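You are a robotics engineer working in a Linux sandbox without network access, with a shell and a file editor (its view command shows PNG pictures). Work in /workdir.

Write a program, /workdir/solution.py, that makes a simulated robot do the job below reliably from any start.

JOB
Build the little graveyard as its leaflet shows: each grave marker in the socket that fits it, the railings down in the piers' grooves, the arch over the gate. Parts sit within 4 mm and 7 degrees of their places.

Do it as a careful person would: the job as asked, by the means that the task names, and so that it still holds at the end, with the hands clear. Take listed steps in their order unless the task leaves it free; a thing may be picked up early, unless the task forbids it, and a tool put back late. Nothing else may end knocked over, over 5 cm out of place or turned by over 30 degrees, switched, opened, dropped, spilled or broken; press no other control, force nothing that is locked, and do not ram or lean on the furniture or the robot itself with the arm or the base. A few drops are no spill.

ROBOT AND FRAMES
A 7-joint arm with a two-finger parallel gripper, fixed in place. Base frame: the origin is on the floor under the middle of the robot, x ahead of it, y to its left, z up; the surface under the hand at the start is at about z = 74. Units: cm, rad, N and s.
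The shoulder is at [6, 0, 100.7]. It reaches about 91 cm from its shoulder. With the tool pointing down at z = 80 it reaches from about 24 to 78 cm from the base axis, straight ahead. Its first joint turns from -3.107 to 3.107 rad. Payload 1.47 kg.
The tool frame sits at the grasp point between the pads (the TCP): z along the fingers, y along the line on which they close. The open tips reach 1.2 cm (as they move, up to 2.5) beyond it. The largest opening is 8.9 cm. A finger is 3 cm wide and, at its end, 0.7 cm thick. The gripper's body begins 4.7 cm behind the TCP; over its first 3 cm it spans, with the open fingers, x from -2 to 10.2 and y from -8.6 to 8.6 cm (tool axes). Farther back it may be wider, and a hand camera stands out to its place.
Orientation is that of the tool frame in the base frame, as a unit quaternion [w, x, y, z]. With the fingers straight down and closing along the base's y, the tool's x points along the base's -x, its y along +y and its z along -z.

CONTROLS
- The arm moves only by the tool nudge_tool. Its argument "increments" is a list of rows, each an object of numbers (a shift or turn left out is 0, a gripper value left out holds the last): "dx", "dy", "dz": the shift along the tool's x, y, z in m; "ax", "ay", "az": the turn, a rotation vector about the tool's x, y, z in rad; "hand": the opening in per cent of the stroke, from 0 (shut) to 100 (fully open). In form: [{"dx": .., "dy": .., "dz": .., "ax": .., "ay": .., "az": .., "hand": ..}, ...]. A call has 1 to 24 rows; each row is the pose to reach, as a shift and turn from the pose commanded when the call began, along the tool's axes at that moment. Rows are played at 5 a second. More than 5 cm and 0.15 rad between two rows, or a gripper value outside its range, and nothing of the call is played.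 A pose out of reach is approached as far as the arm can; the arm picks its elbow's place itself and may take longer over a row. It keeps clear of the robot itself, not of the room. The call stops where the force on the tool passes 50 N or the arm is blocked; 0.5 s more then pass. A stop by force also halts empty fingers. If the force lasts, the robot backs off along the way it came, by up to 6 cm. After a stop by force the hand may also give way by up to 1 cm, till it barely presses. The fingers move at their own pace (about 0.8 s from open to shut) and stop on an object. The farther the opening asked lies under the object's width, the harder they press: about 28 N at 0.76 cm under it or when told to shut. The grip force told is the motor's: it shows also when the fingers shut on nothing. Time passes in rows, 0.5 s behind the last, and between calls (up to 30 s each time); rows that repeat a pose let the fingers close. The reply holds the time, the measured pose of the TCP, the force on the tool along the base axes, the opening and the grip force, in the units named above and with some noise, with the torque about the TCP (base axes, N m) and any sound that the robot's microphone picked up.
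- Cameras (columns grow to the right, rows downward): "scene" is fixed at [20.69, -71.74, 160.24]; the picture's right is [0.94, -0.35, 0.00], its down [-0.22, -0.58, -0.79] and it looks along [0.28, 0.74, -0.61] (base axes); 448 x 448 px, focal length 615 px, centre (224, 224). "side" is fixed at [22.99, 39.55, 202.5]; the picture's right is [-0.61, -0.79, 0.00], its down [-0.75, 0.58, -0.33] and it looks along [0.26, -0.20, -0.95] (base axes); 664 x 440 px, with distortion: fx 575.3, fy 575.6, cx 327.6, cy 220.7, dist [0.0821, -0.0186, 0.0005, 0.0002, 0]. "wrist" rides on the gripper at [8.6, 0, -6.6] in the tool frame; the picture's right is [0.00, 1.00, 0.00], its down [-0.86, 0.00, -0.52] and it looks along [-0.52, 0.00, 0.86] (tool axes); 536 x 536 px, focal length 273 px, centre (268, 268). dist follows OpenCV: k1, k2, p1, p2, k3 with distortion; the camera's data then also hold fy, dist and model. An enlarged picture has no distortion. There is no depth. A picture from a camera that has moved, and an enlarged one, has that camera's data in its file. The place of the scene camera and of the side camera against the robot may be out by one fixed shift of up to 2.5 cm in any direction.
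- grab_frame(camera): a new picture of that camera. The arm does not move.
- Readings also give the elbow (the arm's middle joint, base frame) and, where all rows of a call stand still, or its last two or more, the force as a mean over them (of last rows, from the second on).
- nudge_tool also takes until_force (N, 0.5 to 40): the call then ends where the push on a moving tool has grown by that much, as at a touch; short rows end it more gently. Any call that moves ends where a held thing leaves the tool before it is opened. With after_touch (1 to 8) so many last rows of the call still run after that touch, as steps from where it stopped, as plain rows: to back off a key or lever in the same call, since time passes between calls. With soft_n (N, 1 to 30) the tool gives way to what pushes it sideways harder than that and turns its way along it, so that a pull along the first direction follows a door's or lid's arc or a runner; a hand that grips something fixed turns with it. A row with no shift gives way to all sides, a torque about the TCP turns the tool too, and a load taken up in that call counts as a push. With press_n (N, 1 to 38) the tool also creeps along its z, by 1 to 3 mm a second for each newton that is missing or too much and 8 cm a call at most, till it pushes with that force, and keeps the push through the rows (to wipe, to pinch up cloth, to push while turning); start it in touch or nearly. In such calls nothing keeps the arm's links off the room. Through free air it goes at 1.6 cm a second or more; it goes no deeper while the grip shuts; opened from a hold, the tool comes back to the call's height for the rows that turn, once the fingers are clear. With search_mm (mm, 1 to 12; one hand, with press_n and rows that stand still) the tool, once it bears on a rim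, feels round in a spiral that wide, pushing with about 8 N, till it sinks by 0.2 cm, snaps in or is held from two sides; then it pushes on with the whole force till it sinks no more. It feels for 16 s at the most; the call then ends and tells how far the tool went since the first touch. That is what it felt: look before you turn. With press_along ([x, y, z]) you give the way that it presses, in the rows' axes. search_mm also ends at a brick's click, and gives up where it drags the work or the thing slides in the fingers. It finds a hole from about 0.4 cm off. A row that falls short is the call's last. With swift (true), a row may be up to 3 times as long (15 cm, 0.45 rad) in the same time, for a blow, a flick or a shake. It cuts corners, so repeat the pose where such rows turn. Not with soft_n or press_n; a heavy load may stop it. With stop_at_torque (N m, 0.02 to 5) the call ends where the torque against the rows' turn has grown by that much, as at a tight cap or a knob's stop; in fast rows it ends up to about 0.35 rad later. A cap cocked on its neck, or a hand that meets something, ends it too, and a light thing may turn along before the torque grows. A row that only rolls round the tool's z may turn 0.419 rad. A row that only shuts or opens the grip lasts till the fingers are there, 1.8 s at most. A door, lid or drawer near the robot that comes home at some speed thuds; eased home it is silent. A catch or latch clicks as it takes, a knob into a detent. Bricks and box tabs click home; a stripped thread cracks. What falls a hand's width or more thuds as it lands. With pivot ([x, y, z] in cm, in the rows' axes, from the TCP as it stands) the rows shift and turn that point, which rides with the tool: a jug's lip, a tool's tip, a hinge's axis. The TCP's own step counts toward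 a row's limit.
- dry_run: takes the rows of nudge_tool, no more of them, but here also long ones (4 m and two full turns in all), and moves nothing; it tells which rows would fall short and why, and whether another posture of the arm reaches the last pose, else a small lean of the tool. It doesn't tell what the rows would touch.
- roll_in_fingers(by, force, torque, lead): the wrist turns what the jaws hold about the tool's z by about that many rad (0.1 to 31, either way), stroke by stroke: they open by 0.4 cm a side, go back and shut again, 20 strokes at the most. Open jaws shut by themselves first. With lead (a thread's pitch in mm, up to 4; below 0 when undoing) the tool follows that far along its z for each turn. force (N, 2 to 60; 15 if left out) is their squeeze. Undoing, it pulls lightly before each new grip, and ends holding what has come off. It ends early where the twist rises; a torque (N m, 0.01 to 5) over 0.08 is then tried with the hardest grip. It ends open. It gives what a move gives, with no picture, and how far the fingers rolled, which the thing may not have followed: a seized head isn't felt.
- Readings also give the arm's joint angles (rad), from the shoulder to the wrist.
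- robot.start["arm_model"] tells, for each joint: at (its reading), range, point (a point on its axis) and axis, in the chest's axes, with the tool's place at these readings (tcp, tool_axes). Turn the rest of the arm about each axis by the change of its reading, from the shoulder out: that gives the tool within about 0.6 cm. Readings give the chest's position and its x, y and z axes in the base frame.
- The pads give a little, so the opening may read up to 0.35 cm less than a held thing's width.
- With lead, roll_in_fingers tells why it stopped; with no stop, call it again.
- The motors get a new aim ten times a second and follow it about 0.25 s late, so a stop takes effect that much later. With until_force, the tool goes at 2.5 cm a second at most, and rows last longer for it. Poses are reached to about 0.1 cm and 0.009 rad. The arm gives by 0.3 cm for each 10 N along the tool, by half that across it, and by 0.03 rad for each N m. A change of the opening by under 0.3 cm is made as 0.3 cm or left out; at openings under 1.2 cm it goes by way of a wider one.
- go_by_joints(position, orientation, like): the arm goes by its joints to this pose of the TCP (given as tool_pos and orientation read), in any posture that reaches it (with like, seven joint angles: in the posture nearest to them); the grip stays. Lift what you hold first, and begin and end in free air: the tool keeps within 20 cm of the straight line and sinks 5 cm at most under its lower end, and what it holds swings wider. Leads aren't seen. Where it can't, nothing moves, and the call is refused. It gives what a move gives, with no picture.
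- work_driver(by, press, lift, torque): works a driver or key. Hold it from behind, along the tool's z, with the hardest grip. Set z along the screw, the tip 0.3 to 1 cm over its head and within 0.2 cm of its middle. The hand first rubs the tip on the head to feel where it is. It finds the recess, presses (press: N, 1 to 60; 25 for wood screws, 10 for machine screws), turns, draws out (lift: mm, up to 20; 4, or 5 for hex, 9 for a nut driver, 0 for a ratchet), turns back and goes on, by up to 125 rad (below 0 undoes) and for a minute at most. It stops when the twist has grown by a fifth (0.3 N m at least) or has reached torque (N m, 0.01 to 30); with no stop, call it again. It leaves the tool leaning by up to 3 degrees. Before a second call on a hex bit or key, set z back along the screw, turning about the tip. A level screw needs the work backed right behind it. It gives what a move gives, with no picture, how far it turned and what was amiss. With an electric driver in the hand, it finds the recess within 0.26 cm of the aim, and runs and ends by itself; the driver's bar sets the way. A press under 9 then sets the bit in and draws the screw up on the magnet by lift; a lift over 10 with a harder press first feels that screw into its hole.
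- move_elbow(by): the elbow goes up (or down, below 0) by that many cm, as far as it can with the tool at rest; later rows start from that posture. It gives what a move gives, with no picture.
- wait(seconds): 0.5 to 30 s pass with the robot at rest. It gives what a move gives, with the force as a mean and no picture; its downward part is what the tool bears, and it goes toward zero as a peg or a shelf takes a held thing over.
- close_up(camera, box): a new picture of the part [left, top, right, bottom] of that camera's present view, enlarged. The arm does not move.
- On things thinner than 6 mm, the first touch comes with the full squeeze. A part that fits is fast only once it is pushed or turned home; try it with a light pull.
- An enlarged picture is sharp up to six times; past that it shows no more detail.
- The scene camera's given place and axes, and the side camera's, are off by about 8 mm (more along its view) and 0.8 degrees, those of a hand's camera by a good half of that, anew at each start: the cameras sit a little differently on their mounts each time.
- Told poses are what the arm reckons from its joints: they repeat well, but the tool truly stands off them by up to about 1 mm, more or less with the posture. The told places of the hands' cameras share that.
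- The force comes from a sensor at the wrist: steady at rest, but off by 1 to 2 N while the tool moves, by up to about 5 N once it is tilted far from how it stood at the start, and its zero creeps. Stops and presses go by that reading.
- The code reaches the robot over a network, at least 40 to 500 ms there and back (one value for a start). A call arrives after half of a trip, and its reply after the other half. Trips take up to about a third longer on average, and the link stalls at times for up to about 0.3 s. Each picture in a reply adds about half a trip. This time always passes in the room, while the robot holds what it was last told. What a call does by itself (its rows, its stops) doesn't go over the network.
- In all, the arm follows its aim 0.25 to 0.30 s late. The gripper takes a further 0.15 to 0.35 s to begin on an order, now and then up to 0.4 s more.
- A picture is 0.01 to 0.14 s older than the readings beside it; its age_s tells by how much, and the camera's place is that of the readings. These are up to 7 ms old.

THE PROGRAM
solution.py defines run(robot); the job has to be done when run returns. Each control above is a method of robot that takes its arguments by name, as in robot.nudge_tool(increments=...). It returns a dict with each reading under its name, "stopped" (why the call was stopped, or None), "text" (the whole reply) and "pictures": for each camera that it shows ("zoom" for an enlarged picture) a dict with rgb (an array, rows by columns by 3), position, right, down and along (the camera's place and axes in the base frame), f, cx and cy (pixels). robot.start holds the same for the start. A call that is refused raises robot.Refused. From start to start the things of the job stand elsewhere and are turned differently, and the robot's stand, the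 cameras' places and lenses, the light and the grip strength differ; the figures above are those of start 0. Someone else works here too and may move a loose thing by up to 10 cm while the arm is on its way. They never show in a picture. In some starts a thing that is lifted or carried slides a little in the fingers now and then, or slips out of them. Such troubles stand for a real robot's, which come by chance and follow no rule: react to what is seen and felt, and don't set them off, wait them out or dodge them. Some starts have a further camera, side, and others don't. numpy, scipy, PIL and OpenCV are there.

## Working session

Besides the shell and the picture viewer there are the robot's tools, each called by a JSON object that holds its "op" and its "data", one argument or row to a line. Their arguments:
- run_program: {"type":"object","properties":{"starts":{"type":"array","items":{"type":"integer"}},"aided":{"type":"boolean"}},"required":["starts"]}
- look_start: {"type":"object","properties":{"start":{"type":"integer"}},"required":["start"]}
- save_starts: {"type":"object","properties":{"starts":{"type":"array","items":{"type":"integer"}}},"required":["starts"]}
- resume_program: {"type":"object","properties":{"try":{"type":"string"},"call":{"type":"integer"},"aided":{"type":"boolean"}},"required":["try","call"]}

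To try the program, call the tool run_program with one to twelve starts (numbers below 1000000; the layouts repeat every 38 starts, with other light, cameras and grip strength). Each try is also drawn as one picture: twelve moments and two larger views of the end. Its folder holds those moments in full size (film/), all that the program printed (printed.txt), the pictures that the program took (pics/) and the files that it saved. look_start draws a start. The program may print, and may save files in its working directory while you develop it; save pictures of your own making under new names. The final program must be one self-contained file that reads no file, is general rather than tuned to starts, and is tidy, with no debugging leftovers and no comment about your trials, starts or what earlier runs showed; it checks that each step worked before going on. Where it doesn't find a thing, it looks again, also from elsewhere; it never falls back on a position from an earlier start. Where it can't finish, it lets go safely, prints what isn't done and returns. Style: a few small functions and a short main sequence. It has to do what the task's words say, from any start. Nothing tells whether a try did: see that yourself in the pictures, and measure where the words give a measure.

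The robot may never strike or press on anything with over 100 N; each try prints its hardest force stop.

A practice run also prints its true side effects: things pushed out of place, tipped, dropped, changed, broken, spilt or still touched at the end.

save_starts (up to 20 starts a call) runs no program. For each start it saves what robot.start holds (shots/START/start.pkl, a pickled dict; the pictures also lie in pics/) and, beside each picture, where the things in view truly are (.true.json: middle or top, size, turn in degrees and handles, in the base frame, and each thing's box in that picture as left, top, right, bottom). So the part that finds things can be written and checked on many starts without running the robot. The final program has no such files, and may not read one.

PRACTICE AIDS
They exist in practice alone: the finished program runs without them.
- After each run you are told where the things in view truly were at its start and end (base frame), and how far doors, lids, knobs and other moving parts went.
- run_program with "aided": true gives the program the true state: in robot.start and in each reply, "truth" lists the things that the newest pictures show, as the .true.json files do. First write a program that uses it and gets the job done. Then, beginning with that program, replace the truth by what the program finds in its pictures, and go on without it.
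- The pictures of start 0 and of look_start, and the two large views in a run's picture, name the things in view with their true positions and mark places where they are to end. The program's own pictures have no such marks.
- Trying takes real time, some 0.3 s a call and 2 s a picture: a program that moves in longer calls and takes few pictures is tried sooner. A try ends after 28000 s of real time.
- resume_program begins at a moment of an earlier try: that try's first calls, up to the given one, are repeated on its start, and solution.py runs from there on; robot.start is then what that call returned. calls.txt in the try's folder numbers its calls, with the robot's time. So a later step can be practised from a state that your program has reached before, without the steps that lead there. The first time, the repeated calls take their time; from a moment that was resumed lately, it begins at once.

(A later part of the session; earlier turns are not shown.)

```bash
cd /workdir; for s in 6 7 14; do echo "#### $s"; grep -n -B3 -A1 'left the tool; the c' runs/013_start$s/log.txt | grep -v PRINT | cut -c1-165; grep -e '^==' -e 'FOUND.* tilt [1-9][0-9]' runs/013_start$s/log.txt | cut -c1-150 | tail -n 8; done; grep 'FOUND obel' runs/013_start7/log.txt;  grep 'FOUND tall' runs/013_start14/log.txt
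```

```text
#### 6
354-   fit p76 confirm railing share 0.94 d [0.01 0.01 0.  ] [ 0.1 -0.3 -0.1] at [69.22 26.63 74.92] | true-est [ 0.07 -0.11 -0.18] tilt 0 est 0.6 yaw -0
355-  t564 c235 pick op None uf None -> [69.27 26.61 80.25] err [ 0.02  0.03 -0.04] rot 0.4 F [-0.2  0.1 -0.5] w 1.89 q3 0.20 q7 -1.11  
356-  t566 c236 pick op 0 uf None -> [69.28 26.62 80.29] err [0.02 0.03 0.01] rot 0.2 F [-0.1  0.5  0.5] w 0.40 q3 0.19 q7 -1.10  
357:  t569 c237 pick op None uf None -> [69.21 26.63 91.32] err [-0.05  0.04 -2.14] rot 0.2 F [-0.1  0.3 -0.3] w 0.00 q3 0.20 q7 -1.11 stopped in row 9: the held thi
359-  t571 c238 let_go op 1.0 uf None -> [69.22 26.62 91.36] err [ 0.01 -0.01  0.04] rot 0.0 F [-0.3  0.1 -0.3] w 1.01 q3 0.20 q7 -1.11  
== obelisk [74.7 27.6 76.5] w 1.7 lean 0.0 tilt 12.0 goal [60.  17.  77.1] call 54
== headstone [ 72.1 -12.3  76.4] w 1.2 lean 0.0 tilt 0.0 goal [59.9 24.8 77.1] call 73
== tall pier [60.7 45.6 76.5] w 2.0 lean 0.0 tilt 12.0 goal [50.6 20.6 77.1] call 92
== tall pier [60.3 -1.5 76.5] w 2.0 lean 0.0 tilt 0.0 goal [50.6 13.4 77.1] call 112
== short pier [51.7 45.  76.5] w 2.0 lean 0.0 tilt 0.0 goal [50.5 28.2 77.1] call 130
== short pier [51.2 37.5 76.5] w 2.0 lean 0.0 tilt 0.0 goal [50.6  5.8 77.1] call 149
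== railing [69.2 38.5 74.9] w 0.5 lean 0.0 tilt 12.0 goal [50.6  9.6 77.1] call 184
== railing [69.2 26.6 74.9] w 0.5 lean 0.0 tilt 0.0 goal [50.5 24.4 77.1] call 228
#### 7
81-   fit p23 confirm obelisk share 0.75 d [ 0.02 -0.03  0.01] [-0.   0.1  0.4] at [71.12 -0.29 76.54] | true-est [-0.02 -0.   -0.04] tilt 0 est 0.2 yaw -1
82-  t152 c62 pick op None uf None -> [71.05 -0.27 83.04] err [-0.08  0.04 -0.  ] rot 0.3 F [ 0.1 -0.1  0.5] w 3.08 q3 -0.13 q7 1.01  
83-  t155 c63 pick op 0 uf None -> [71.05 -0.27 83.05] err [-0.06  0.03  0.01] rot 0.2 F [0.1 0.  0.6] w 1.64 q3 -0.13 q7 1.01  
84:  t156 c64 pick op None uf None -> [71.05 -0.29 89.57] err [-0.06  0.01 -6.68] rot 0.1 F [-0.2  0.2  0.3] w 0.00 q3 -0.14 q7 1.01 stopped in row 6: the held thing
86-  t159 c65 let_go op 1.0 uf None -> [71.05 -0.3  89.55] err [ 0.   -0.01 -0.02] rot 0.0 F [ 0.1 -0.2  0.4] w 1.00 q3 -0.14 q7 1.01  
--
124-   fit p34 confirm obelisk share 0.72 d [ 0.01 -0.   -0.01] [ 0.1 -0.  -0.7] at [70.98 -0.33 76.53] | true-est [ 0.02  0.05 -0.03] tilt 0 est 0.3 yaw -0
125-  t218 c91 pick op None uf None -> [71.   -0.43 82.99] err [ 0.02 -0.07 -0.04] rot 0.2 F [0.1 0.1 0.8] w 3.08 q3 -0.11 q7 1.05  
126-  t221 c92 pick op 0 uf None -> [71.   -0.43 82.99] err [ 0.01 -0.05 -0.03] rot 0.1 F [-0.1  0.   1. ] w 1.64 q3 -0.12 q7 1.05  
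127:  t223 c93 pick op None uf None -> [71.02 -0.37 96.36] err [0.03 0.01 0.07] rot 0.1 F [0.  0.  0.9] w 0.00 q3 -0.13 q7 1.06 stopped in row 11: the held thing lef
129-  t226 c94 let_go op 1.0 uf None -> [71.02 -0.36 96.32] err [ 0.    0.01 -0.04] rot 0.1 F [ 0.  -0.1  0.8] w 1.00 q3 -0.13 q7 1.06  
== cross [ 57.  -47.7  76.5] w 1.0 lean 0.0 tilt 0.0 goal [ 65.  -25.8  77.2] call 36
== obelisk [71.1 -0.3 76.5] w 1.7 lean 0.0 tilt 0.0 goal [ 65.  -18.   77.2] call 55
== obelisk [71.  -0.3 76.5] w 1.7 lean 0.0 tilt 0.0 goal [ 65.  -18.   77.2] call 85
== obelisk [70.9 -0.3 76.5] w 1.7 lean 0.0 tilt 0.0 goal [ 65.  -18.   77.2] call 114
== headstone [ 67.5 -50.   76.5] w 1.2 lean 0.0 tilt 25.0 goal [ 65.  -10.2  77.2] call 132
#### 14
174-  t308 c121 pick op None uf None -> [60.7  25.62 84.79] err [-0.01 -0.01  0.  ] rot 0.2 F [0.  0.2 0.1] w 3.35 q3 -0.28 q7 0.31  
175-  t310 c122 pick op 0 uf None -> [60.7  25.61 84.8 ] err [-0.01 -0.02  0.01] rot 0.2 F [ 0.  -0.2  0.3] w 2.00 q3 -0.28 q7 0.31  
176-  t313 c123 pick op None uf None -> [60.67 25.64 97.97] err [-0.04  0.01  0.01] rot 0.2 F [-0.1  0.2 -0.1] w 2.00 q3 -0.29 q7 0.35  
177:  t315 c124 put op None uf None -> [58.34 19.84 97.95] err [ 7.8  19.18 -0.02] rot 70.8 F [-0.4  0.   0.1] w 0.00 q3 -0.36 q7 0.61 stopped in row 5: the held thi
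179-  t317 c125 let_go op 1.0 uf None -> [58.33 19.85 97.98] err [-0.01  0.01  0.03] rot 0.0 F [-0.3 -0.2  0. ] w 1.00 q3 -0.36 q7 0.61  
== cross [ 47.1 -33.4  76.4] w 1.0 lean 0.0 tilt 0.0 goal [ 60.  -10.7  77.1] call 36
== obelisk [73.7  5.  76.5] w 1.7 lean 0.0 tilt 0.0 goal [60.  -2.9 77.1] call 54
== headstone [ 70.8 -32.1  76.5] w 1.2 lean 0.0 tilt 12.0 goal [59.9  4.9 77.1] call 72
== tall pier [60.6 25.6 76.5] w 2.0 lean 0.0 tilt 0.0 goal [50.5  0.7 77.1] call 114
== tall pier [ 60.3 -21.4  76.4] w 2.0 lean 0.0 tilt 0.0 goal [50.5  0.7 77.1] call 144
== tall pier [59.4 22.6 76.5] w 2.0 lean 0.0 tilt 0.0 goal [50.6 -6.5 77.1] call 163
== short pier [51.7 25.  76.4] w 2.0 lean 0.0 tilt 0.0 goal [50.5  8.3 77.1] call 182
  FOUND obelisk [71.11 -0.31 79.83] up [ 0. -0.  1.]  | true-est [-0.01  0.01 -0.03] tilt 0 est 0.1 yaw -0
  FOUND obelisk [70.99 -0.34 79.83] up [-0. -0.  1.]  | true-est [ 0.01  0.04 -0.03] tilt 0 est 0.1 yaw -0
  FOUND obelisk [70.93 -0.26 79.85] up [-0. -0.  1.]  | true-est [-0.03 -0.04 -0.05] tilt 0 est 0.2 yaw -1
  FOUND tall pier [60.64 25.65 80.32] up [-0.01  0.01  1.  ]  | true-est [ 0.16 -0.15 -0.02] tilt 0 est 0.4 yaw -0
  FOUND tall pier [ 60.32 -21.4   80.32] up [0. 0. 1.]  | true-est [-0.02 -0.1  -0.02] tilt 0 est 0.1 yaw 2
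  FOUND tall pier [60.66 25.6  80.31] up [-0.  0.  1.]  | true-est [ 0.14 -0.1  -0.01] tilt 0 est 0.3 yaw 0
  FOUND tall pier [ 60.31 -21.42  80.31] up [0. 0. 1.]  | true-est [-0.01 -0.08 -0.01] tilt 0 est 0.2 yaw 2
  FOUND tall pier [ 60.34 -21.41  80.29] up [ 0. -0.  1.]  | true-est [-0.04 -0.09  0.01] tilt 0 est 0.2 yaw 3
  FOUND tall pier [59.48 22.63 80.31] up [-0.01 -0.    1.  ]  | true-est [ 0.12 -0.03 -0.01] tilt 0 est 0.7 yaw 0
```

```bash
cd /workdir && ls -la && wc -l src/*.py && cat build.sh && free -m
```

```text
total 304
drwxr-xr-x  8 agent agent  4096 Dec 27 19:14 .
drwxr-xr-x 22 root  root   4096 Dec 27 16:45 ..
-rw-r--r--  1 agent agent  2481 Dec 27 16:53 base.py
-rwxr-xr-x  1 agent agent   172 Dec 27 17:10 build.sh
-rw-r--r--  1 agent agent   344 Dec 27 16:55 cal0.npy
-rw-r--r--  1 agent agent  2292 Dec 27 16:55 cal0.py
-rw-r--r--  1 agent agent 47822 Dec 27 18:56 core.py
-rw-r--r--  1 agent agent  4646 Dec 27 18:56 dev_log.py
-rw-r--r--  1 agent agent  1359 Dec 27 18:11 dev_run1.py
-rw-r--r--  1 agent agent   778 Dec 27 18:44 dev_run2.py
-rw-r--r--  1 agent agent   963 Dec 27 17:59 dev_truth.py
-rw-r--r--  1 agent agent  1351 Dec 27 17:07 fix.py
-rw-r--r--  1 agent agent  3614 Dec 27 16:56 geo.py
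-rw-r--r--  1 agent agent  1339 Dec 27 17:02 grip.py
-rw-r--r--  1 agent agent   837 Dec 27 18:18 lg.py
-rw-r--r--  1 agent agent  5138 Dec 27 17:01 meas.py
-rw-r--r--  1 agent agent   806 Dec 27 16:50 mont.py
-rw-r--r--  1 agent agent  4422 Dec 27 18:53 o1.txt
-rw-r--r--  1 agent agent  3546 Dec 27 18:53 o2.txt
-rw-r--r--  1 agent agent     6 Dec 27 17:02 off.txt
drwxr-xr-x  2 agent agent  4096 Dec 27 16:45 pics
drwxr-xr-x 39 agent agent  4096 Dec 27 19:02 runs
drwxr-xr-x 40 agent agent  4096 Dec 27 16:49 shots
-rwxr-xr-x  1 agent agent   281 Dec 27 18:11 show.sh
-rw-r--r--  1 agent agent 52468 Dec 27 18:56 solution.py
drwxr-xr-x  2 agent agent  4096 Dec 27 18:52 src
-rw-r--r--  1 agent agent   842 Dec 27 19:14 st1.py
drwxr-xr-x  3 agent agent  4096 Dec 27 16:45 start0
-rw-r--r--  1 agent agent   719 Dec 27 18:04 t0.py
-rw-r--r--  1 agent agent  1356 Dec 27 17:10 t1.py
-rw-r--r--  1 agent agent  2491 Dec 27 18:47 t10.py
-rw-r--r--  1 agent agent  1365 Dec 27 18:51 t11.py
-rw-r--r--  1 agent agent   917 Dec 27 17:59 t2.py
-rw-r--r--  1 agent agent   337 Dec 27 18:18 t3.py
-rw-r--r--  1 agent agent   951 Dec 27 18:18 t4.py
-rw-r--r--  1 agent agent  2312 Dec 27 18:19 t5.py
-rw-r--r--  1 agent agent  3134 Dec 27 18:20 t6.py
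-rw-r--r--  1 agent agent   522 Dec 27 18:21 t7.py
-rw-r--r--  1 agent agent   729 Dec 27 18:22 t8.py
-rw-r--r--  1 agent agent  1468 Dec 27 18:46 t9.py
-rw-r--r--  1 agent agent  1519 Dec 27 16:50 tab.py
-rw-r--r--  1 agent agent 25636 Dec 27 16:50 tab.txt
-rwxr-xr-x  1 agent agent   230 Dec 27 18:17 tail.sh
drwxr-xr-x  2 agent agent  4096 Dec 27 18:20 v
  172 src/a_geometry.py
  190 src/b_kit.py
   73 src/c_hand.py
  158 src/d_picture.py
   79 src/e_arm.py
   91 src/f_plan.py
  161 src/g_find.py
  133 src/h_work.py
 1057 total
#!/bin/bash
# usage: build.sh [tail files]   -> solution.py ; core.py is always the clean program
cd /workdir; cat src/[a-z]_*.py > core.py; cat core.py "$@" > solution.py
               total        used        free      shared  buff/cache   available
Mem:            3984         351        3440          13         419        3633
Swap:              0           0           0
```

```bash
cd /workdir && cat src/a_geometry.py src/b_kit.py
```

```text
"""Builds the little graveyard in the order of its leaflet.

Every part is known as a set of convex solids. The wrist camera finds the parts by colour and
outline, and measures them by laying their edges onto those in enlarged pictures. Grasps are
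chosen for reach and clearance, and each part is aimed by sight and pushed home by feel.
Lengths are in cm, and a pose is a 4 x 4 matrix.
"""
import heapq
from dataclasses import dataclass, replace
from functools import cached_property, lru_cache
from itertools import product, zip_longest

import cv2
import numpy as np
from numpy.linalg import inv, norm
from scipy import ndimage
from scipy.spatial import ConvexHull
from scipy.spatial.transform import Rotation


class Trouble(Exception):
    """A step did not work out."""


# ---------------------------------------------------------------- geometry

UP = np.array([0.0, 0.0, 1.0])


def pose(shift=(0, 0, 0), turn=(0, 0, 0)):
    matrix = np.eye(4)
    matrix[:3, :3] = Rotation.from_rotvec(turn).as_matrix()
    matrix[:3, 3] = shift
    return matrix


def upright(x, y, z, yaw=0.0):
    return pose((x, y, z), yaw * UP)


def raised(matrix, height):
    return pose(height * UP) @ matrix


def turn_of(matrix):
    return Rotation.from_matrix(matrix[:3, :3]).as_rotvec()


def apply(matrix, points):
    return np.asarray(points, float) @ matrix[:3, :3].T + matrix[:3, 3]


def unit(vectors):
    return vectors / np.maximum(norm(vectors, axis=-1, keepdims=True), 1e-9)


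def rect(width, depth, x=0.0, y=0.0):
    return np.array([(-1, -1), (1, -1), (1, 1), (-1, 1)]) * (width / 2, depth / 2) + (x, y)


def polygon(radius, corners, x=0.0, y=0.0):
    angles = np.arange(corners) * 2 * np.pi / corners
    return np.c_[x + radius * np.cos(angles), y + radius * np.sin(angles)]


def stack(*levels):
    """The corners of a solid, from pairs of an outline and its height."""
    return np.vstack([np.c_[outline, np.full(len(outline), z)] for outline, z in levels])


def block(width, depth, bottom, top, x=0.0, y=0.0, bevel=0.0):
    outline = rect(width, depth, x, y)
    cap = rect(width - 2 * bevel, depth - 2 * bevel, x, y)
    return stack((outline, bottom), (outline, top - bevel), (cap, top))


def slab(profile, thickness):
    return np.array([(x, side * thickness / 2, z) for x, z in profile for side in (-1, 1)])


def hull_edges(hull):
    """Yields both ends of each edge of a convex solid and the normals of its two faces."""
    normals = hull.equations[:, :3]
    for face, neighbours in enumerate(hull.neighbors):
        for other in neighbours[neighbours > face]:
            if normals[face] @ normals[other] < 0.9995:
                ends = np.intersect1d(hull.simplices[face], hull.simplices[other])
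                yield *hull.points[ends], normals[face], normals[other]


class Shape:
    """Convex solids with points along their edges; marks are outlines drawn at z = 0."""

    def __init__(self, solids, marks=(), step=0.15):
        hulls = [ConvexHull(solid) for solid in solids]
        faces = [np.unique(hull.equations.round(5), axis=0) for hull in hulls]
        self.planes = np.array([np.resize(f, (max(map(len, faces)), 4)) for f in faces])
        self.corners = np.vstack(solids)
        self.centre = (self.corners.min(0) + self.corners.max(0)) / 2
        self.radius = norm(self.corners - self.centre, axis=1).max()
        edges = [edge for hull in hulls for edge in hull_edges(hull)]
        for mark in marks:
            ends = stack((mark, 0))
            edges += [(a, b, UP, -UP) for a, b in zip(ends, np.roll(ends, 1, 0))]
        samples = []
        for a, b, first, second in edges:
            count = max(1, round(norm(b - a) / step))
            samples += [(a + (b - a) * (i + 0.5) / count, unit(b - a), first, second)
                        for i in range(count)]
        samples = np.array(samples)
        touching = (self.distances(samples[:, 0]) < 0.02).sum(1)
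        self.points, self.along, *self.normals = samples[touching <= 1].transpose(1, 0, 2)

    @cached_property
    def probes(self):
        """Two sets of points: spread through the inside, and just outside."""
        points = np.random.default_rng(0).uniform(self.corners.min(0) - 1, self.corners.max(0) + 1, (4000, 3))
        depth = self.distances(points).min(1)
        return np.array([points[depth < -0.08][:60], points[(depth > 0.5) & (depth < 1)][:60]])

    def distances(self, points):
        """How far each point lies outside each solid (at least; below zero inside)."""
        return (self.planes[..., :3] @ points.T + self.planes[..., 3:]).max(1).T

    def hides(self, eye, points):
        outside = (self.planes[..., :3] @ eye + self.planes[..., 3] + 0.01)[..., None]
        rate = self.planes[..., :3] @ (points - eye).T
        crossing = -outside / np.where(abs(rate) < 1e-9, 1e-9, rate)
        enter = np.where(rate < -1e-9, crossing, 0).max(1)
        leave = np.where(rate < -1e-9, 1, crossing).min(1)
        return ((enter > 0) & (enter < np.minimum(leave, 1))).any(0)

    def outline(self, eye):
        """Tells which edge points show from eye: the silhouette and the sharp creases."""
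        first, second = [(normal * unit(eye - self.points)).sum(1) for normal in self.normals]
        sharp = (self.normals[0] * self.normals[1]).sum(1) < 0.8
        shown = ((first > 0) != (second > 0)) | (sharp & (np.minimum(first, second) > 0.1))
        shown[shown] = ~self.hides(eye, self.points[shown])
        return shown


@dataclass(eq=False)
class Thing:
    shape: Shape
    pose: np.ndarray

    @property
    def centre(self):
        return apply(self.pose, self.shape.centre)

    @property
    def corners(self):
        return apply(self.pose, self.shape.corners)

    def hides(self, eye, points):
        rays = unit(points - eye)
        near = norm(np.cross(rays, self.centre - eye), axis=1) < self.shape.radius
        local = inv(self.pose)
        near[near] = self.shape.hides(apply(local, eye), apply(local, points[near]))
        return near

    def gap(self, other):
        """The clearance between two things, counted up to 1 cm."""
        least = 1.0
        for a, b in ((self, other), (other, self)):
            points = apply(inv(b.pose) @ a.pose, a.shape.points)
            low, high = b.shape.corners.min(0) - 1, b.shape.corners.max(0) + 1
            near = points[((points > low) & (points < high)).all(1)]
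            least = b.shape.distances(near).min(initial=least)
        return least


# ---------------------------------------------------------------- the kit
# A part's origin lies where it rests once it is built in, with x along its broad side.
# The ground's origin is the middle of its top, with x along the fence and y toward the graves.

PEG = 1.6
BOARD_TOP, TABLE_TOP = -2.2, -3.1
FENCE_Y, GRAVE_Y = -5.2, 4.2
SIDES = (-1, 1)


def peg(outline, length=PEG):
    tip = outline - 0.14 * unit(outline - outline.mean(0))
    return stack((tip, -length), (outline, 0.1 - length), (outline, 0))


def cross_shape():
    return Shape([peg(rect(1.5, 1.1)), block(2.2, 1.6, 0, 0.8, bevel=0.2),
                  block(1.2, 1.0, 0.7, 6.6), block(4.0, 0.9, 4.08, 5.1)])


def obelisk_shape():
    plinth = [(1.5, 0), (1.5, 1.15), (1.3, 1.3)]
    shaft = [(1.12, 1.2), (0.8, 7.0), (0.05, 8.2)]
    return Shape([peg(polygon(0.9, 6))]
                 + [stack(*[(polygon(r, 6), z) for r, z in part]) for part in (plinth, shaft)])


def headstone_shape():
    top = polygon(1.8, 20, 0, 3.4)[:11]
    return Shape([peg(rect(2.6, 0.9)), slab([(-1.8, 0), (1.8, 0), *top], 1.2)])


def pier_shape(height, top):
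    cheeks = [block(2.0, 0.71, 0, height, 0, side * 0.645, bevel=0.12) for side in SIDES]
    return Shape([peg(rect(1.2, 1.2)), block(0.95, 0.8, 0, height - 0.03), top, *cheeks])


def ball(radius, z):
    angles = np.linspace(-1.3, 1.3, 6)
    return stack(*[(polygon(radius * np.cos(a), 10), z + radius * np.sin(a)) for a in angles])


def fence_solids(width, height, bars):
    solids = [block(width - 0.6, 0.46, z, z + 0.33) for z in (0.26, height - 1.54)]
    for x in (0.3 - width / 2, width / 2 - 0.3):
        post, end = rect(0.6, 0.5, x), rect(0.4, 0.3, x)
        solids += [stack((end, 0), (post, 0.1), (post, height - 0.1), (end, height))]
    for x in np.linspace(0.3 - width / 2, width / 2 - 0.3, bars + 2)[1:-1]:
        head, tip = rect(0.5, 0.46, x), rect(0.12, 0.1, x)
        solids += [block(0.25, 0.44, 0.4, height - 0.55, x),
                   stack((head, height - 0.6), (head, height + 0.11), (tip, height + 0.31))]
    return solids


def gate_shape():
    pegs = [peg(polygon(0.26, 12, side * 2.05), 1.2) for side in SIDES]
    return Shape(fence_solids(4.7, 6.2, 3) + pegs)


def arch_shape():
    rings = [polygon(radius, 18)[:10] * (1, 0.85) + (0, 1.3) for radius in (2.8, 4.4)]
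    stones = [slab(np.vstack([ring[i:i + 2] for ring in rings]), 1.4) for i in range(9)]
    feet = [block(2.0, 2.0, 0, 1.3, side * 3.6, bevel=0.12) for side in SIDES]
    wing = np.array([(0, 4.9), (0.7, 5.05), (1.35, 5.33), (1.55, 5.78), (1.3, 6.27), (0.8, 6.38), (0, 5.6)])
    bat = [slab(wing * (side, 1), 0.37) for side in SIDES] + [block(0.5, 0.36, 5.2, 6.05)]
    return Shape(stones + feet + bat)


def ground_shape():
    sockets = [rect(1.25, 1.25, side * x, FENCE_Y) for x in (3.6, 11.2) for side in SIDES]
    sockets += [polygon(0.28, 8, side * 2.05, FENCE_Y) for side in SIDES]
    sockets += [rect(2.65, 0.95, -7.8, GRAVE_Y), polygon(0.93, 6, 0, GRAVE_Y),
                rect(1.55, 1.15, 7.8, GRAVE_Y)]
    mounds = [rect(2.6, 4.2, side * 7.8, 0.4) for side in SIDES]
    return Shape([block(26, 16, BOARD_TOP, 0)], sockets + mounds, step=0.3)


@dataclass(eq=False)
class Kind:
    name: str
    shape: Shape
    colour: list    # the ranges of its tints, counted from those of the grass
    symmetry: int   # so many turns about z look the same
    sides: list     # the directions in which it can lie on a level top
    places: list    # where it is built in: x, y, z on the ground
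    holders: list   # where the board has a holder for it: x, y, yaw
    entries: list   # the heights above its place at which it meets a guide
    grips: list     # the fingers' closing direction, the width there, and the point x, y, z

    @property
    def foot(self):
        return -self.shape.corners[:, 2].min()


BROWN = [(0.33, 0.7), (-0.12, 0.2), (-1.3, -0.12)]
BLUE = [(-0.2, 0.2), (0.45, 0.9), (-1.5, 0.5)]
GREY = [(0.12, 0.38), (0.21, 0.48), (-1.6, 1.0)]
BLACK = [(0.1, 0.5), (0.04, 0.5), (-2.5, -0.45)]
GOLD = [(0.15, 0.9), (-1.5, -0.1), (-1.0, 1.0)]
ACROSS, LENGTHWISE = np.pi / 2, 0.0
FLAT, EDGE = (0, 1, 0), (1, 0, 0)

CROSS = Kind("cross", cross_shape(), BROWN, 2, [(0, 1, 0.05), (1, 0, -0.21)],
             [(7.8, GRAVE_Y, 0)], [(22.5, -4.5, 0)], [PEG],
             [(ACROSS, 1.0, (0, 0, 4.7)), (LENGTHWISE, 4.0, (0, 0, 4.6))])
OBELISK = Kind("obelisk", obelisk_shape(), BLUE, 6, [(0, 1, 0.1)],
               [(0, GRAVE_Y, 0)], [(-19.5, 4.5, np.pi / 6)], [PEG],
               [(ACROSS + k * np.pi / 3, 1.7, (0, 0, 5.0)) for k in range(3)])
HEADSTONE = Kind("headstone", headstone_shape(), GREY, 2, [FLAT, EDGE],
                 [(-7.8, GRAVE_Y, 0)], [(27.5, 4.0, ACROSS)], [PEG],
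                 [(ACROSS, 1.2, (0, 0, 3.4)), (LENGTHWISE, 3.6, (0, 0, 2.8))])
TALL_PIER = Kind("tall pier", pier_shape(8.5, block(0.8, 0.8, 8.4, 9.3, bevel=0.15)), GREY, 2, [FLAT, EDGE],
                 [(side * 3.6, FENCE_Y, 0) for side in SIDES], [(-28.5, 5, ACROSS), (18.5, 4.5, 0)], [PEG],
                 [(ACROSS, 2.0, (0, 0, 6.8)), (LENGTHWISE, 2.0, (0, 0, 6.8))])
SHORT_PIER = Kind("short pier", pier_shape(5.8, ball(0.48, 6.2)), GREY, 2, [FLAT, EDGE],
                  [(side * 11.2, FENCE_Y, 0) for side in SIDES], [(-28, -4, ACROSS), (-20.5, -4.5, 0)], [PEG],
                  [(ACROSS, 2.0, (0, 0, 4.3)), (LENGTHWISE, 2.0, (0, 0, 4.3))])
RAILING = Kind("railing", Shape(fence_solids(6.5, 5.0, 5)), BLACK, 2, [FLAT],
               [(side * 7.4, FENCE_Y, 0) for side in SIDES], [(-21.5, 13.5, 0), (-9.5, 13.5, 0)], [8.5, 5.8],
               [(ACROSS, 0.5, (x, 0, 3.9)) for x in (0, -0.6, 0.6)])
GATE = Kind("gate", gate_shape(), GOLD, 2, [FLAT],
            [(0, FENCE_Y, 0)], [(1.5, 13.5, 0)], [8.5, 1.2],
            [(ACROSS, 0.5, (0, 0, 4.9))])
ARCH = Kind("arch", arch_shape(), GREY, 2, [(0, 1, 0.08)],
            [(0, FENCE_Y, 8.5)], [], [0.8],
            [(ACROSS, 1.4, (x, 0, z)) for x, z in ((0, 4.4), (-1.4, 4.2), (1.4, 4.2))])
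STEPS = [(CROSS, OBELISK, HEADSTONE), (TALL_PIER,), (SHORT_PIER,), (RAILING,), (GATE,), (ARCH,)]
KINDS = [kind for step in STEPS for kind in step]


def holder_solid(kind, x, y, yaw):
    foot = kind.shape.corners[kind.shape.corners[:, 2] < 0.5 - kind.foot]
    width, depth, _ = np.ptp(foot, axis=0) + 1.1
    return apply(upright(x, y, BOARD_TOP, yaw), block(width, depth, 0, 1.2))


GROUND = ground_shape()
BOARD = Shape([block(66, 30, TABLE_TOP, BOARD_TOP, 0, 6)]
              + [holder_solid(kind, *holder) for kind in KINDS for holder in kind.holders], step=0.5)
TABLE = Shape([block(200, 90, TABLE_TOP - 3, TABLE_TOP)], step=50)
LEAFLET = Shape([stack((rect(42, 19.5, 0, 33), TABLE_TOP), (rect(42, 5, 0, 40.3), 23.7))], step=0.5)


def floor_at(x, y):
    """The height of the level top at places given in the ground's frame."""
    return np.select([(abs(x) < 13) & (abs(y) < 8), (abs(x) < 33) & (abs(y - 6) < 15)], [0, BOARD_TOP], TABLE_TOP)


@dataclass(eq=False)
class Part(Thing):
    kind: Kind

    def sits_at(self, place, within=0.25):
        """Tells whether the part has that pose, or one that looks the same."""
        off = inv(place) @ self.pose
        twist = np.sin(np.arctan2(off[1, 0], off[0, 0]) * self.kind.symmetry / 2) * 2 / self.kind.symmetry
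        return norm(off[:3, 3]) < within and np.hypot(twist, norm(off[:3, 2] - UP)) < within / 3


class Scene:
    def __init__(self, ground, grass):
        self.ground, self.grass, self.parts = ground, grass, []

    def things(self, without=None):
        fixed = [Thing(shape, self.ground.pose) for shape in (BOARD, TABLE, LEAFLET)]
        return [self.ground, *fixed, *(part for part in self.parts if part is not without)]

    def at(self, x, y, z, yaw=0.0):
        return self.ground.pose @ upright(x, y, z, yaw)

    def places(self, kind):
        return [self.at(*place) for place in kind.places]

    def holders(self, kind):
        return [self.at(x, y, BOARD_TOP + kind.foot, yaw) for x, y, yaw in kind.holders]

    def free(self, places):
        return [place for place in places if not any(part.sits_at(place) for part in self.parts)]

    def lacks(self, kind):
        return len(kind.places) > sum(part.kind is kind for part in self.parts)

    def built(self, part):
        return any(map(part.sits_at, self.places(part.kind)))

    def holds(self, part):
        """Tells whether the part stands in a holder or a socket."""
        return any(part.sits_at(place, 0.8) for place in self.places(part.kind) + self.holders(part.kind))
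```

```bash
cd /workdir && cat src/c_hand.py src/d_picture.py src/e_arm.py
```

```text
# ---------------------------------------------------------------- the hand and its reach

STROKE = 8.9
SHOULDER = np.array([6.0, 0.0, 100.7])
DOWN = pose(turn=(0, np.pi, 0))
CAMERA, GAZE = np.array([8.6, 0, -6.6]), np.array([-0.52, 0, 0.86])


def tip_reach(opening):
    """How far the fingertips reach beyond the TCP."""
    return np.sqrt(5.5 ** 2 - (opening / 2 - 0.9) ** 2) - 3.0


@lru_cache(None)
def hand_shape(opening):
    solids = [stack((rect(4.4, 9.8), -4.7), (rect(7.6, 9.8), -14)), block(8, 8, -26, -14),
              block(2.4, 3.4, -12.8, -8.2, -4.7), block(3.8, 2.8, -10, -6.7, 9.2)]
    tip = tip_reach(opening)
    for side in SIDES:
        def layer(thickness, back):
            return rect(3.0, thickness, 0, side * (opening + thickness) / 2), tip - back
        solids += [stack(layer(0.7, 0), layer(0.7, 4)), stack(layer(1.2, 1.6), layer(1.2, 4)),
                   stack(layer(1.8, 3.9), layer(4.2, 6.4), layer(4.2, 8))]
    return Shape(solids, step=0.4)


def hand_at(tool, opening):
    return Thing(hand_shape(round(opening, 1)), tool)


def bearing(point):
    return np.arctan2(point[1] - SHOULDER[1], point[0] - SHOULDER[0])


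def tool_pose(point, lean=(0, 0, 0), roll=0.0):
    """A tool pose by its lean from straight down and its roll, which is about the last joint's angle."""
    return pose(point, lean) @ pose(turn=(bearing(point) - roll - np.pi) * UP) @ DOWN


def lean_and_roll(tool):
    lean = unit(np.cross(-UP, tool[:3, 2])) * np.arccos(np.clip(-tool[2, 2], -1, 1))
    x, y, _ = apply(pose(turn=-lean), tool[:3, 0])
    return lean, (bearing(tool[:3, 3]) - np.arctan2(y, x) + np.pi) % (2 * np.pi) - np.pi


def spare_reach(tool):
    """By how much the arm could still stretch at this pose."""
    wrist = tool[:3, 3] - 24.7 * tool[:3, 2] - SHOULDER
    axial = wrist @ tool[:3, 2]
    return 64.9 - np.hypot(axial, norm(wrist - axial * tool[:3, 2]) - 7.6)


def within_reach(tool):
    """The pose drawn toward the shoulder as far as the reach asks."""
    while spare_reach(tool) < 0.8:
        tool = pose(0.3 * unit((SHOULDER - tool[:3, 3]) * (1, 1, 0))) @ tool
    return tool


def viewpoint(target, distance, roll, lean=(0, 0, 0)):
    """A tool pose from which the wrist camera looks at target."""
    return within_reach(tool_pose(target, lean, roll) @ pose(-CAMERA - distance * GAZE))


def path(start, goal, step):
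    """Poses on the straight way to goal, turning the way round that the wrist allows."""
    ends = [np.r_[tool[:3, 3], np.hstack(lean_and_roll(tool))] for tool in (start, goal)]
    way = ends[1] - ends[0]
    turn = norm(way[3:6]) + abs(way[6]) + norm(way[:2]) / 25
    count = int(max(norm(way[:3]) / step, turn / 0.13)) + 1
    return [tool_pose(at[:3], at[3:6], at[6]) for at in np.linspace(*ends, count + 1)[1:]]


# ---------------------------------------------------------------- pictures

def camera_pose(data):
    axes = Rotation.from_matrix(np.c_[data["right"], data["down"], data["along"]])
    return pose(data["position"], axes.as_rotvec())


def sample(image, pixels, how=cv2.INTER_LINEAR):
    """The image's values at rows by columns of pixel positions."""
    return cv2.remap(image, pixels.astype(np.float32), None, how)


def tints(rgb):
    """Red and blue against green, and the brightness, all as logarithms."""
    red, green, blue = np.log(np.moveaxis(rgb, -1, 0) + 6)
    return np.stack([red - green, blue - green, green], -1)


class Picture:
    """A picture of the wrist camera, taken where the arm now stands."""

    def __init__(self, data, arm):
        self.arm, self.tool, self.focal = arm, arm.pose, data["f"]
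        self.middle = np.array([data["cx"], data["cy"]]) - 0.5
        self.hand = hand_at(self.tool, arm.opening)
        self.rgb = cv2.GaussianBlur(data["rgb"].astype(np.float32), (0, 0), 0.8)
        light = (cv2.GaussianBlur(self.rgb, (0, 0), 5) + 10) ** 0.6
        dx, dy = [cv2.Sobel(self.rgb, -1, i, 1 - i) / light for i in (1, 0)]
        self.slopes = np.dstack([(dx * dx - dy * dy).sum(2), 2 * (dx * dy).sum(2)])
        self.grain = np.sqrt(np.median(norm(self.slopes, axis=2)))
        self.tints, self.blurred = tints(self.rgb), {}

    @property
    def pose(self):
        return self.tool @ self.arm.mount

    def project(self, points):
        local = apply(inv(self.pose), points)
        return local[..., :2] / np.maximum(local[..., 2:], 1e-3) * self.focal + self.middle

    def rays(self, pixels):
        return np.c_[(pixels - self.middle) / self.focal, np.ones(len(pixels))] @ self.pose[:3, :3].T

    def shows(self, points, others=()):
        """Tells which points lie in the picture and are hidden neither by the hand nor by others."""
        pixels = self.project(points)
        shown = ((pixels > 4) & (pixels < np.array(self.rgb.shape[1::-1]) - 5)).all(1)
        for thing in () if others is None else (self.hand, *others):
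            shown[shown] = ~thing.hides(self.pose[:3, 3], points[shown])
        return shown

    def outline(self, thing, others=()):
        """The thing's edge points that show here, and the edges' directions in the picture."""
        shape = thing.shape
        shown = shape.outline(apply(inv(thing.pose), self.pose[:3, 3]))
        points, ahead = [apply(thing.pose, (shape.points + k * shape.along)[shown]) for k in (0, 0.01)]
        shown = self.shows(points, [other for other in others if other is not thing])
        return points[shown], unit(self.project(ahead[shown]) - self.project(points[shown]))

    def edges(self, blur):
        """The edges' directions, of one strength and blurred by so many pixels."""
        if blur not in self.blurred:
            edges = self.slopes / (norm(self.slopes, axis=2, keepdims=True) + (4 * self.grain) ** 2)
            self.blurred[blur] = cv2.GaussianBlur(edges.astype(np.float32), (0, 0), blur)
        return self.blurred[blur]

    def match(self, thing, others, reach):
        """Looks for an edge within reach of each point of the thing's outline.

        Returns the points, the normals of the planes through the camera and the edges found,
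        how clear those edges are, and the size of a pixel at each point.
        """
        points, tangents = self.outline(thing, others)
        if not len(points):
            return points, points, np.zeros(0), np.zeros(0)
        pixel = (points - self.pose[:3, 3]) @ self.pose[:3, 2] / self.focal
        span = max(2.0, reach / pixel.mean())
        steps = np.arange(-int(span) - 1, int(span) + 1.1, 0.5)
        pixels, normals = self.project(points), tangents[:, ::-1] * (1, -1)
        slopes = sample(self.slopes, pixels[:, None] + steps[:, None] * normals[:, None], cv2.INTER_CUBIC)
        strength = np.sqrt(np.maximum((slopes * doubled(normals)[:, None]).sum(2), 0))
        before, middle, after = strength[:, :-2], strength[:, 1:-1], strength[:, 2:]
        merit = np.sqrt(middle) * np.exp(-(steps[1:-1] / span) ** 2) * (middle >= np.maximum(before, after))
        best = np.arange(len(points)), merit.argmax(1)
        bend = np.minimum(before + after - 2 * middle, -1e-9)[best]
        offset = steps[1:-1][best[1]] + np.clip((before - after)[best] / bend / 4, -0.5, 0.5)
        found = pixels + offset[:, None] * normals
        clear = np.clip(middle[best] * (merit[best] > 0) / self.grain / 2 - 0.75, 0, 1)
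        return points, unit(np.cross(self.rays(found), self.rays(found + tangents))), clear, pixel


def doubled(normals):
    """Directions at twice their angle, so that an edge and its reverse are the same."""
    x, y = normals[..., 0], normals[..., 1]
    return np.stack([x * x - y * y, 2 * x * y], -1)


def lever_rows(frame, points, planes):
    """How the points' distances from their planes change as frame shifts and turns."""
    return np.c_[planes, np.cross(points - frame[:3, 3], planes)] @ np.kron(np.eye(2), frame[:3, :3])


def fit(things, pictures, others, frame, spread, reach=0.2, mount_spread=(1e-5,) * 6):
    """Moves the things as one, and with mount_spread the camera, till their edges lie on the pictures'.

    spread tells how far they may shift along and turn about the axes of frame.
    Returns the share of their outline that was found.
    """
    arm = pictures[0].arm
    relative, mount = [inv(frame) @ thing.pose for thing in things], arm.mount
    stiffness = np.diag(1 / np.square([*spread, *mount_spread]))
    change = np.zeros(12)
    for span in np.geomspace(reach, 0.05, 7):
        found = []
        for picture, thing in product(pictures, things):
            points, planes, clear, pixel = picture.match(thing, others, span)
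            rows = np.c_[lever_rows(frame, points, planes), -lever_rows(picture.pose, points, planes)]
            found.append((rows, ((points - picture.pose[:3, 3]) * planes).sum(1), clear, pixel))
        rows, misses, clear, pixel = map(np.concatenate, zip(*found))
        noise, step = np.maximum(span / 3, 0.6 * pixel), np.zeros(12)
        for _ in range(4):
            weighted = rows.T * clear / (noise ** 2 + (misses + rows @ step) ** 2) / 4
            step = -np.linalg.solve(weighted @ rows + stiffness, weighted @ misses + stiffness @ change)
        change += step
        for thing, place in zip(things, relative):
            thing.pose = frame @ pose(change[:3], change[3:6]) @ place
        arm.mount = mount @ pose(change[6:9], change[9:])
    return (clear * (abs(misses + rows @ step) < np.maximum(0.04, pixel))).sum() / max(len(clear), 40)


def scan(thing, pictures, others, frame, moves, blur):
    """Gives the thing that one of the moves (poses in frame) which best lays its outline on edges."""
    moves = frame @ moves @ inv(frame)
    scores, count = np.zeros(len(moves)), 0
    for picture in pictures:
        points, tangents = picture.outline(thing, others)
        if len(points) < 10:
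            continue
        every = 1 + len(points) // 120
        points, tangents = points[::every], tangents[::every]
        edges = picture.edges(max(1, round(2 * blur * picture.focal / norm(thing.centre - picture.pose[:3, 3]))) / 2)
        moved = points @ moves[:, :3, :3].transpose(0, 2, 1) + moves[:, None, :3, 3]
        scores -= (sample(edges, picture.project(moved)) * doubled(tangents)).sum((1, 2))
        count += len(points)
    thing.pose = moves[scores.argmax()] @ thing.pose
    return scores.max() / max(count, 60)


def grid(**spans):
    """All poses made of the given shifts x, y, z and turns a, b, c, each as a limit and a step."""
    axes = [np.arange(-round(spans[k][0] / spans[k][1]), round(spans[k][0] / spans[k][1]) + 1) * spans[k][1]
            if k in spans else [0.0] for k in "xyzabc"]
    moves = np.array(list(product(*axes)))
    matrices = np.tile(np.eye(4), (len(moves), 1, 1))
    matrices[:, :3, :3], matrices[:, :3, 3] = Rotation.from_rotvec(moves[:, 3:]).as_matrix(), moves[:, :3]
    return matrices


# ---------------------------------------------------------------- the arm

class Arm:
    """The robot, with its measured pose, the pose it was last sent to, and its camera's mount."""

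    def __init__(self, robot):
        self.robot = robot
        self.read(robot.start)
        self.aimed = self.pose
        self.mount = inv(self.pose) @ camera_pose(robot.start["pictures"]["wrist"])

    def read(self, reply):
        w, x, y, z = reply["orientation"]
        self.pose = pose(reply["tool_pos"], Rotation.from_quat([x, y, z, w]).as_rotvec())
        self.opening, self.force = max(0.0, reply["width"]), np.array(reply["wrist_force"])
        self.joints = reply["joint angles"]
        return reply

    def rows(self, poses, **more):
        moves = [inv(self.aimed) @ goal for goal in poses]
        return [dict(zip(("dx", "dy", "dz", "ax", "ay", "az"), map(float, (*m[:3, 3] / 100, *turn_of(m)))), **more)
                for m in moves]

    def nudge(self, goals, step, opening=None, rest=0, **options):
        """Goes through the goals; returns why the arm stopped, if it did."""
        poses = [p for a, b in zip((self.aimed, *goals), goals) for p in path(a, b, step)]
        poses += poses[-1:] * rest
        more = {} if opening is None else {"hand": float(min(100, 100 * opening / STROKE))}
        for first in range(0, len(poses), 24):
            batch = poses[first:first + 24]
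            stopped = self.read(self.robot.nudge_tool(increments=self.rows(batch, **more), **options))["stopped"]
            self.aimed = self.pose if stopped else batch[-1]
            if stopped:
                return stopped

    def move(self, *goals, opening=None):
        """Goes through the goals in free air."""
        for way in (goals, goals[-1:]):
            stopped = self.nudge(way, 3.5, opening, rest=2)
            if stopped:
                raise Trouble(f"a move was stopped: {stopped}")
            miss = inv(self.aimed) @ self.pose
            if norm(miss[:3, 3]) < 0.2 and norm(turn_of(miss)) < 0.02:
                self.aimed = self.aimed @ pose(0.25 * miss[:3, 3], 0.25 * turn_of(miss))
                return
            self.aimed = self.pose
        if norm((self.pose - goals[-1])[:3, 3]) > 0.6:
            raise Trouble("a move fell short")

    def feel(self, *goals, force=6.0, step=0.5):
        """Goes through the goals till something pushes back; tells whether it did."""
        return bool(self.nudge(goals, step, until_force=force))

    def grip(self, opening):
        self.nudge([self.aimed], 1, opening, rest=5)

    def unwind(self, goal, opening=None):
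        """Goes to a pose in free air with the elbow straight up."""
        x, y, z, w = map(float, Rotation.from_matrix(goal[:3, :3]).as_quat())
        like = [float(bearing(goal[:3, 3])), 0, 0, 1.9, 0, 1.2, float(lean_and_roll(goal)[1])]
        try:
            self.read(self.robot.go_by_joints(position=goal[:3, 3].tolist(), orientation=[w, x, y, z], like=like))
            self.aimed = self.pose
        except self.robot.Refused:
            pass
        self.move(goal, opening=opening)

    def look(self, points=None, margin=1.0):
        """A picture of the wrist camera, enlarged to show the points with a margin."""
        box = [48, 0, 488, 440]
        if points is not None:
            local = apply(inv(self.pose @ self.mount), points)
            pixels = np.clip(local[:, :2] / np.maximum(local[:, 2:], 1) * 273 + 268, 0, 536)
            size = int(np.clip(np.ptp(pixels, axis=0).max() + 2 * margin * 273 / local[:, 2].mean(), 90, 500))
            left, top = np.clip((pixels.min(0) + pixels.max(0) - size) / 2, 0, 536 - size).astype(int).tolist()
            box = [left, top, left + size, top + size]
        return Picture(self.robot.close_up(camera="wrist", box=box)["pictures"]["zoom"], self)
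```

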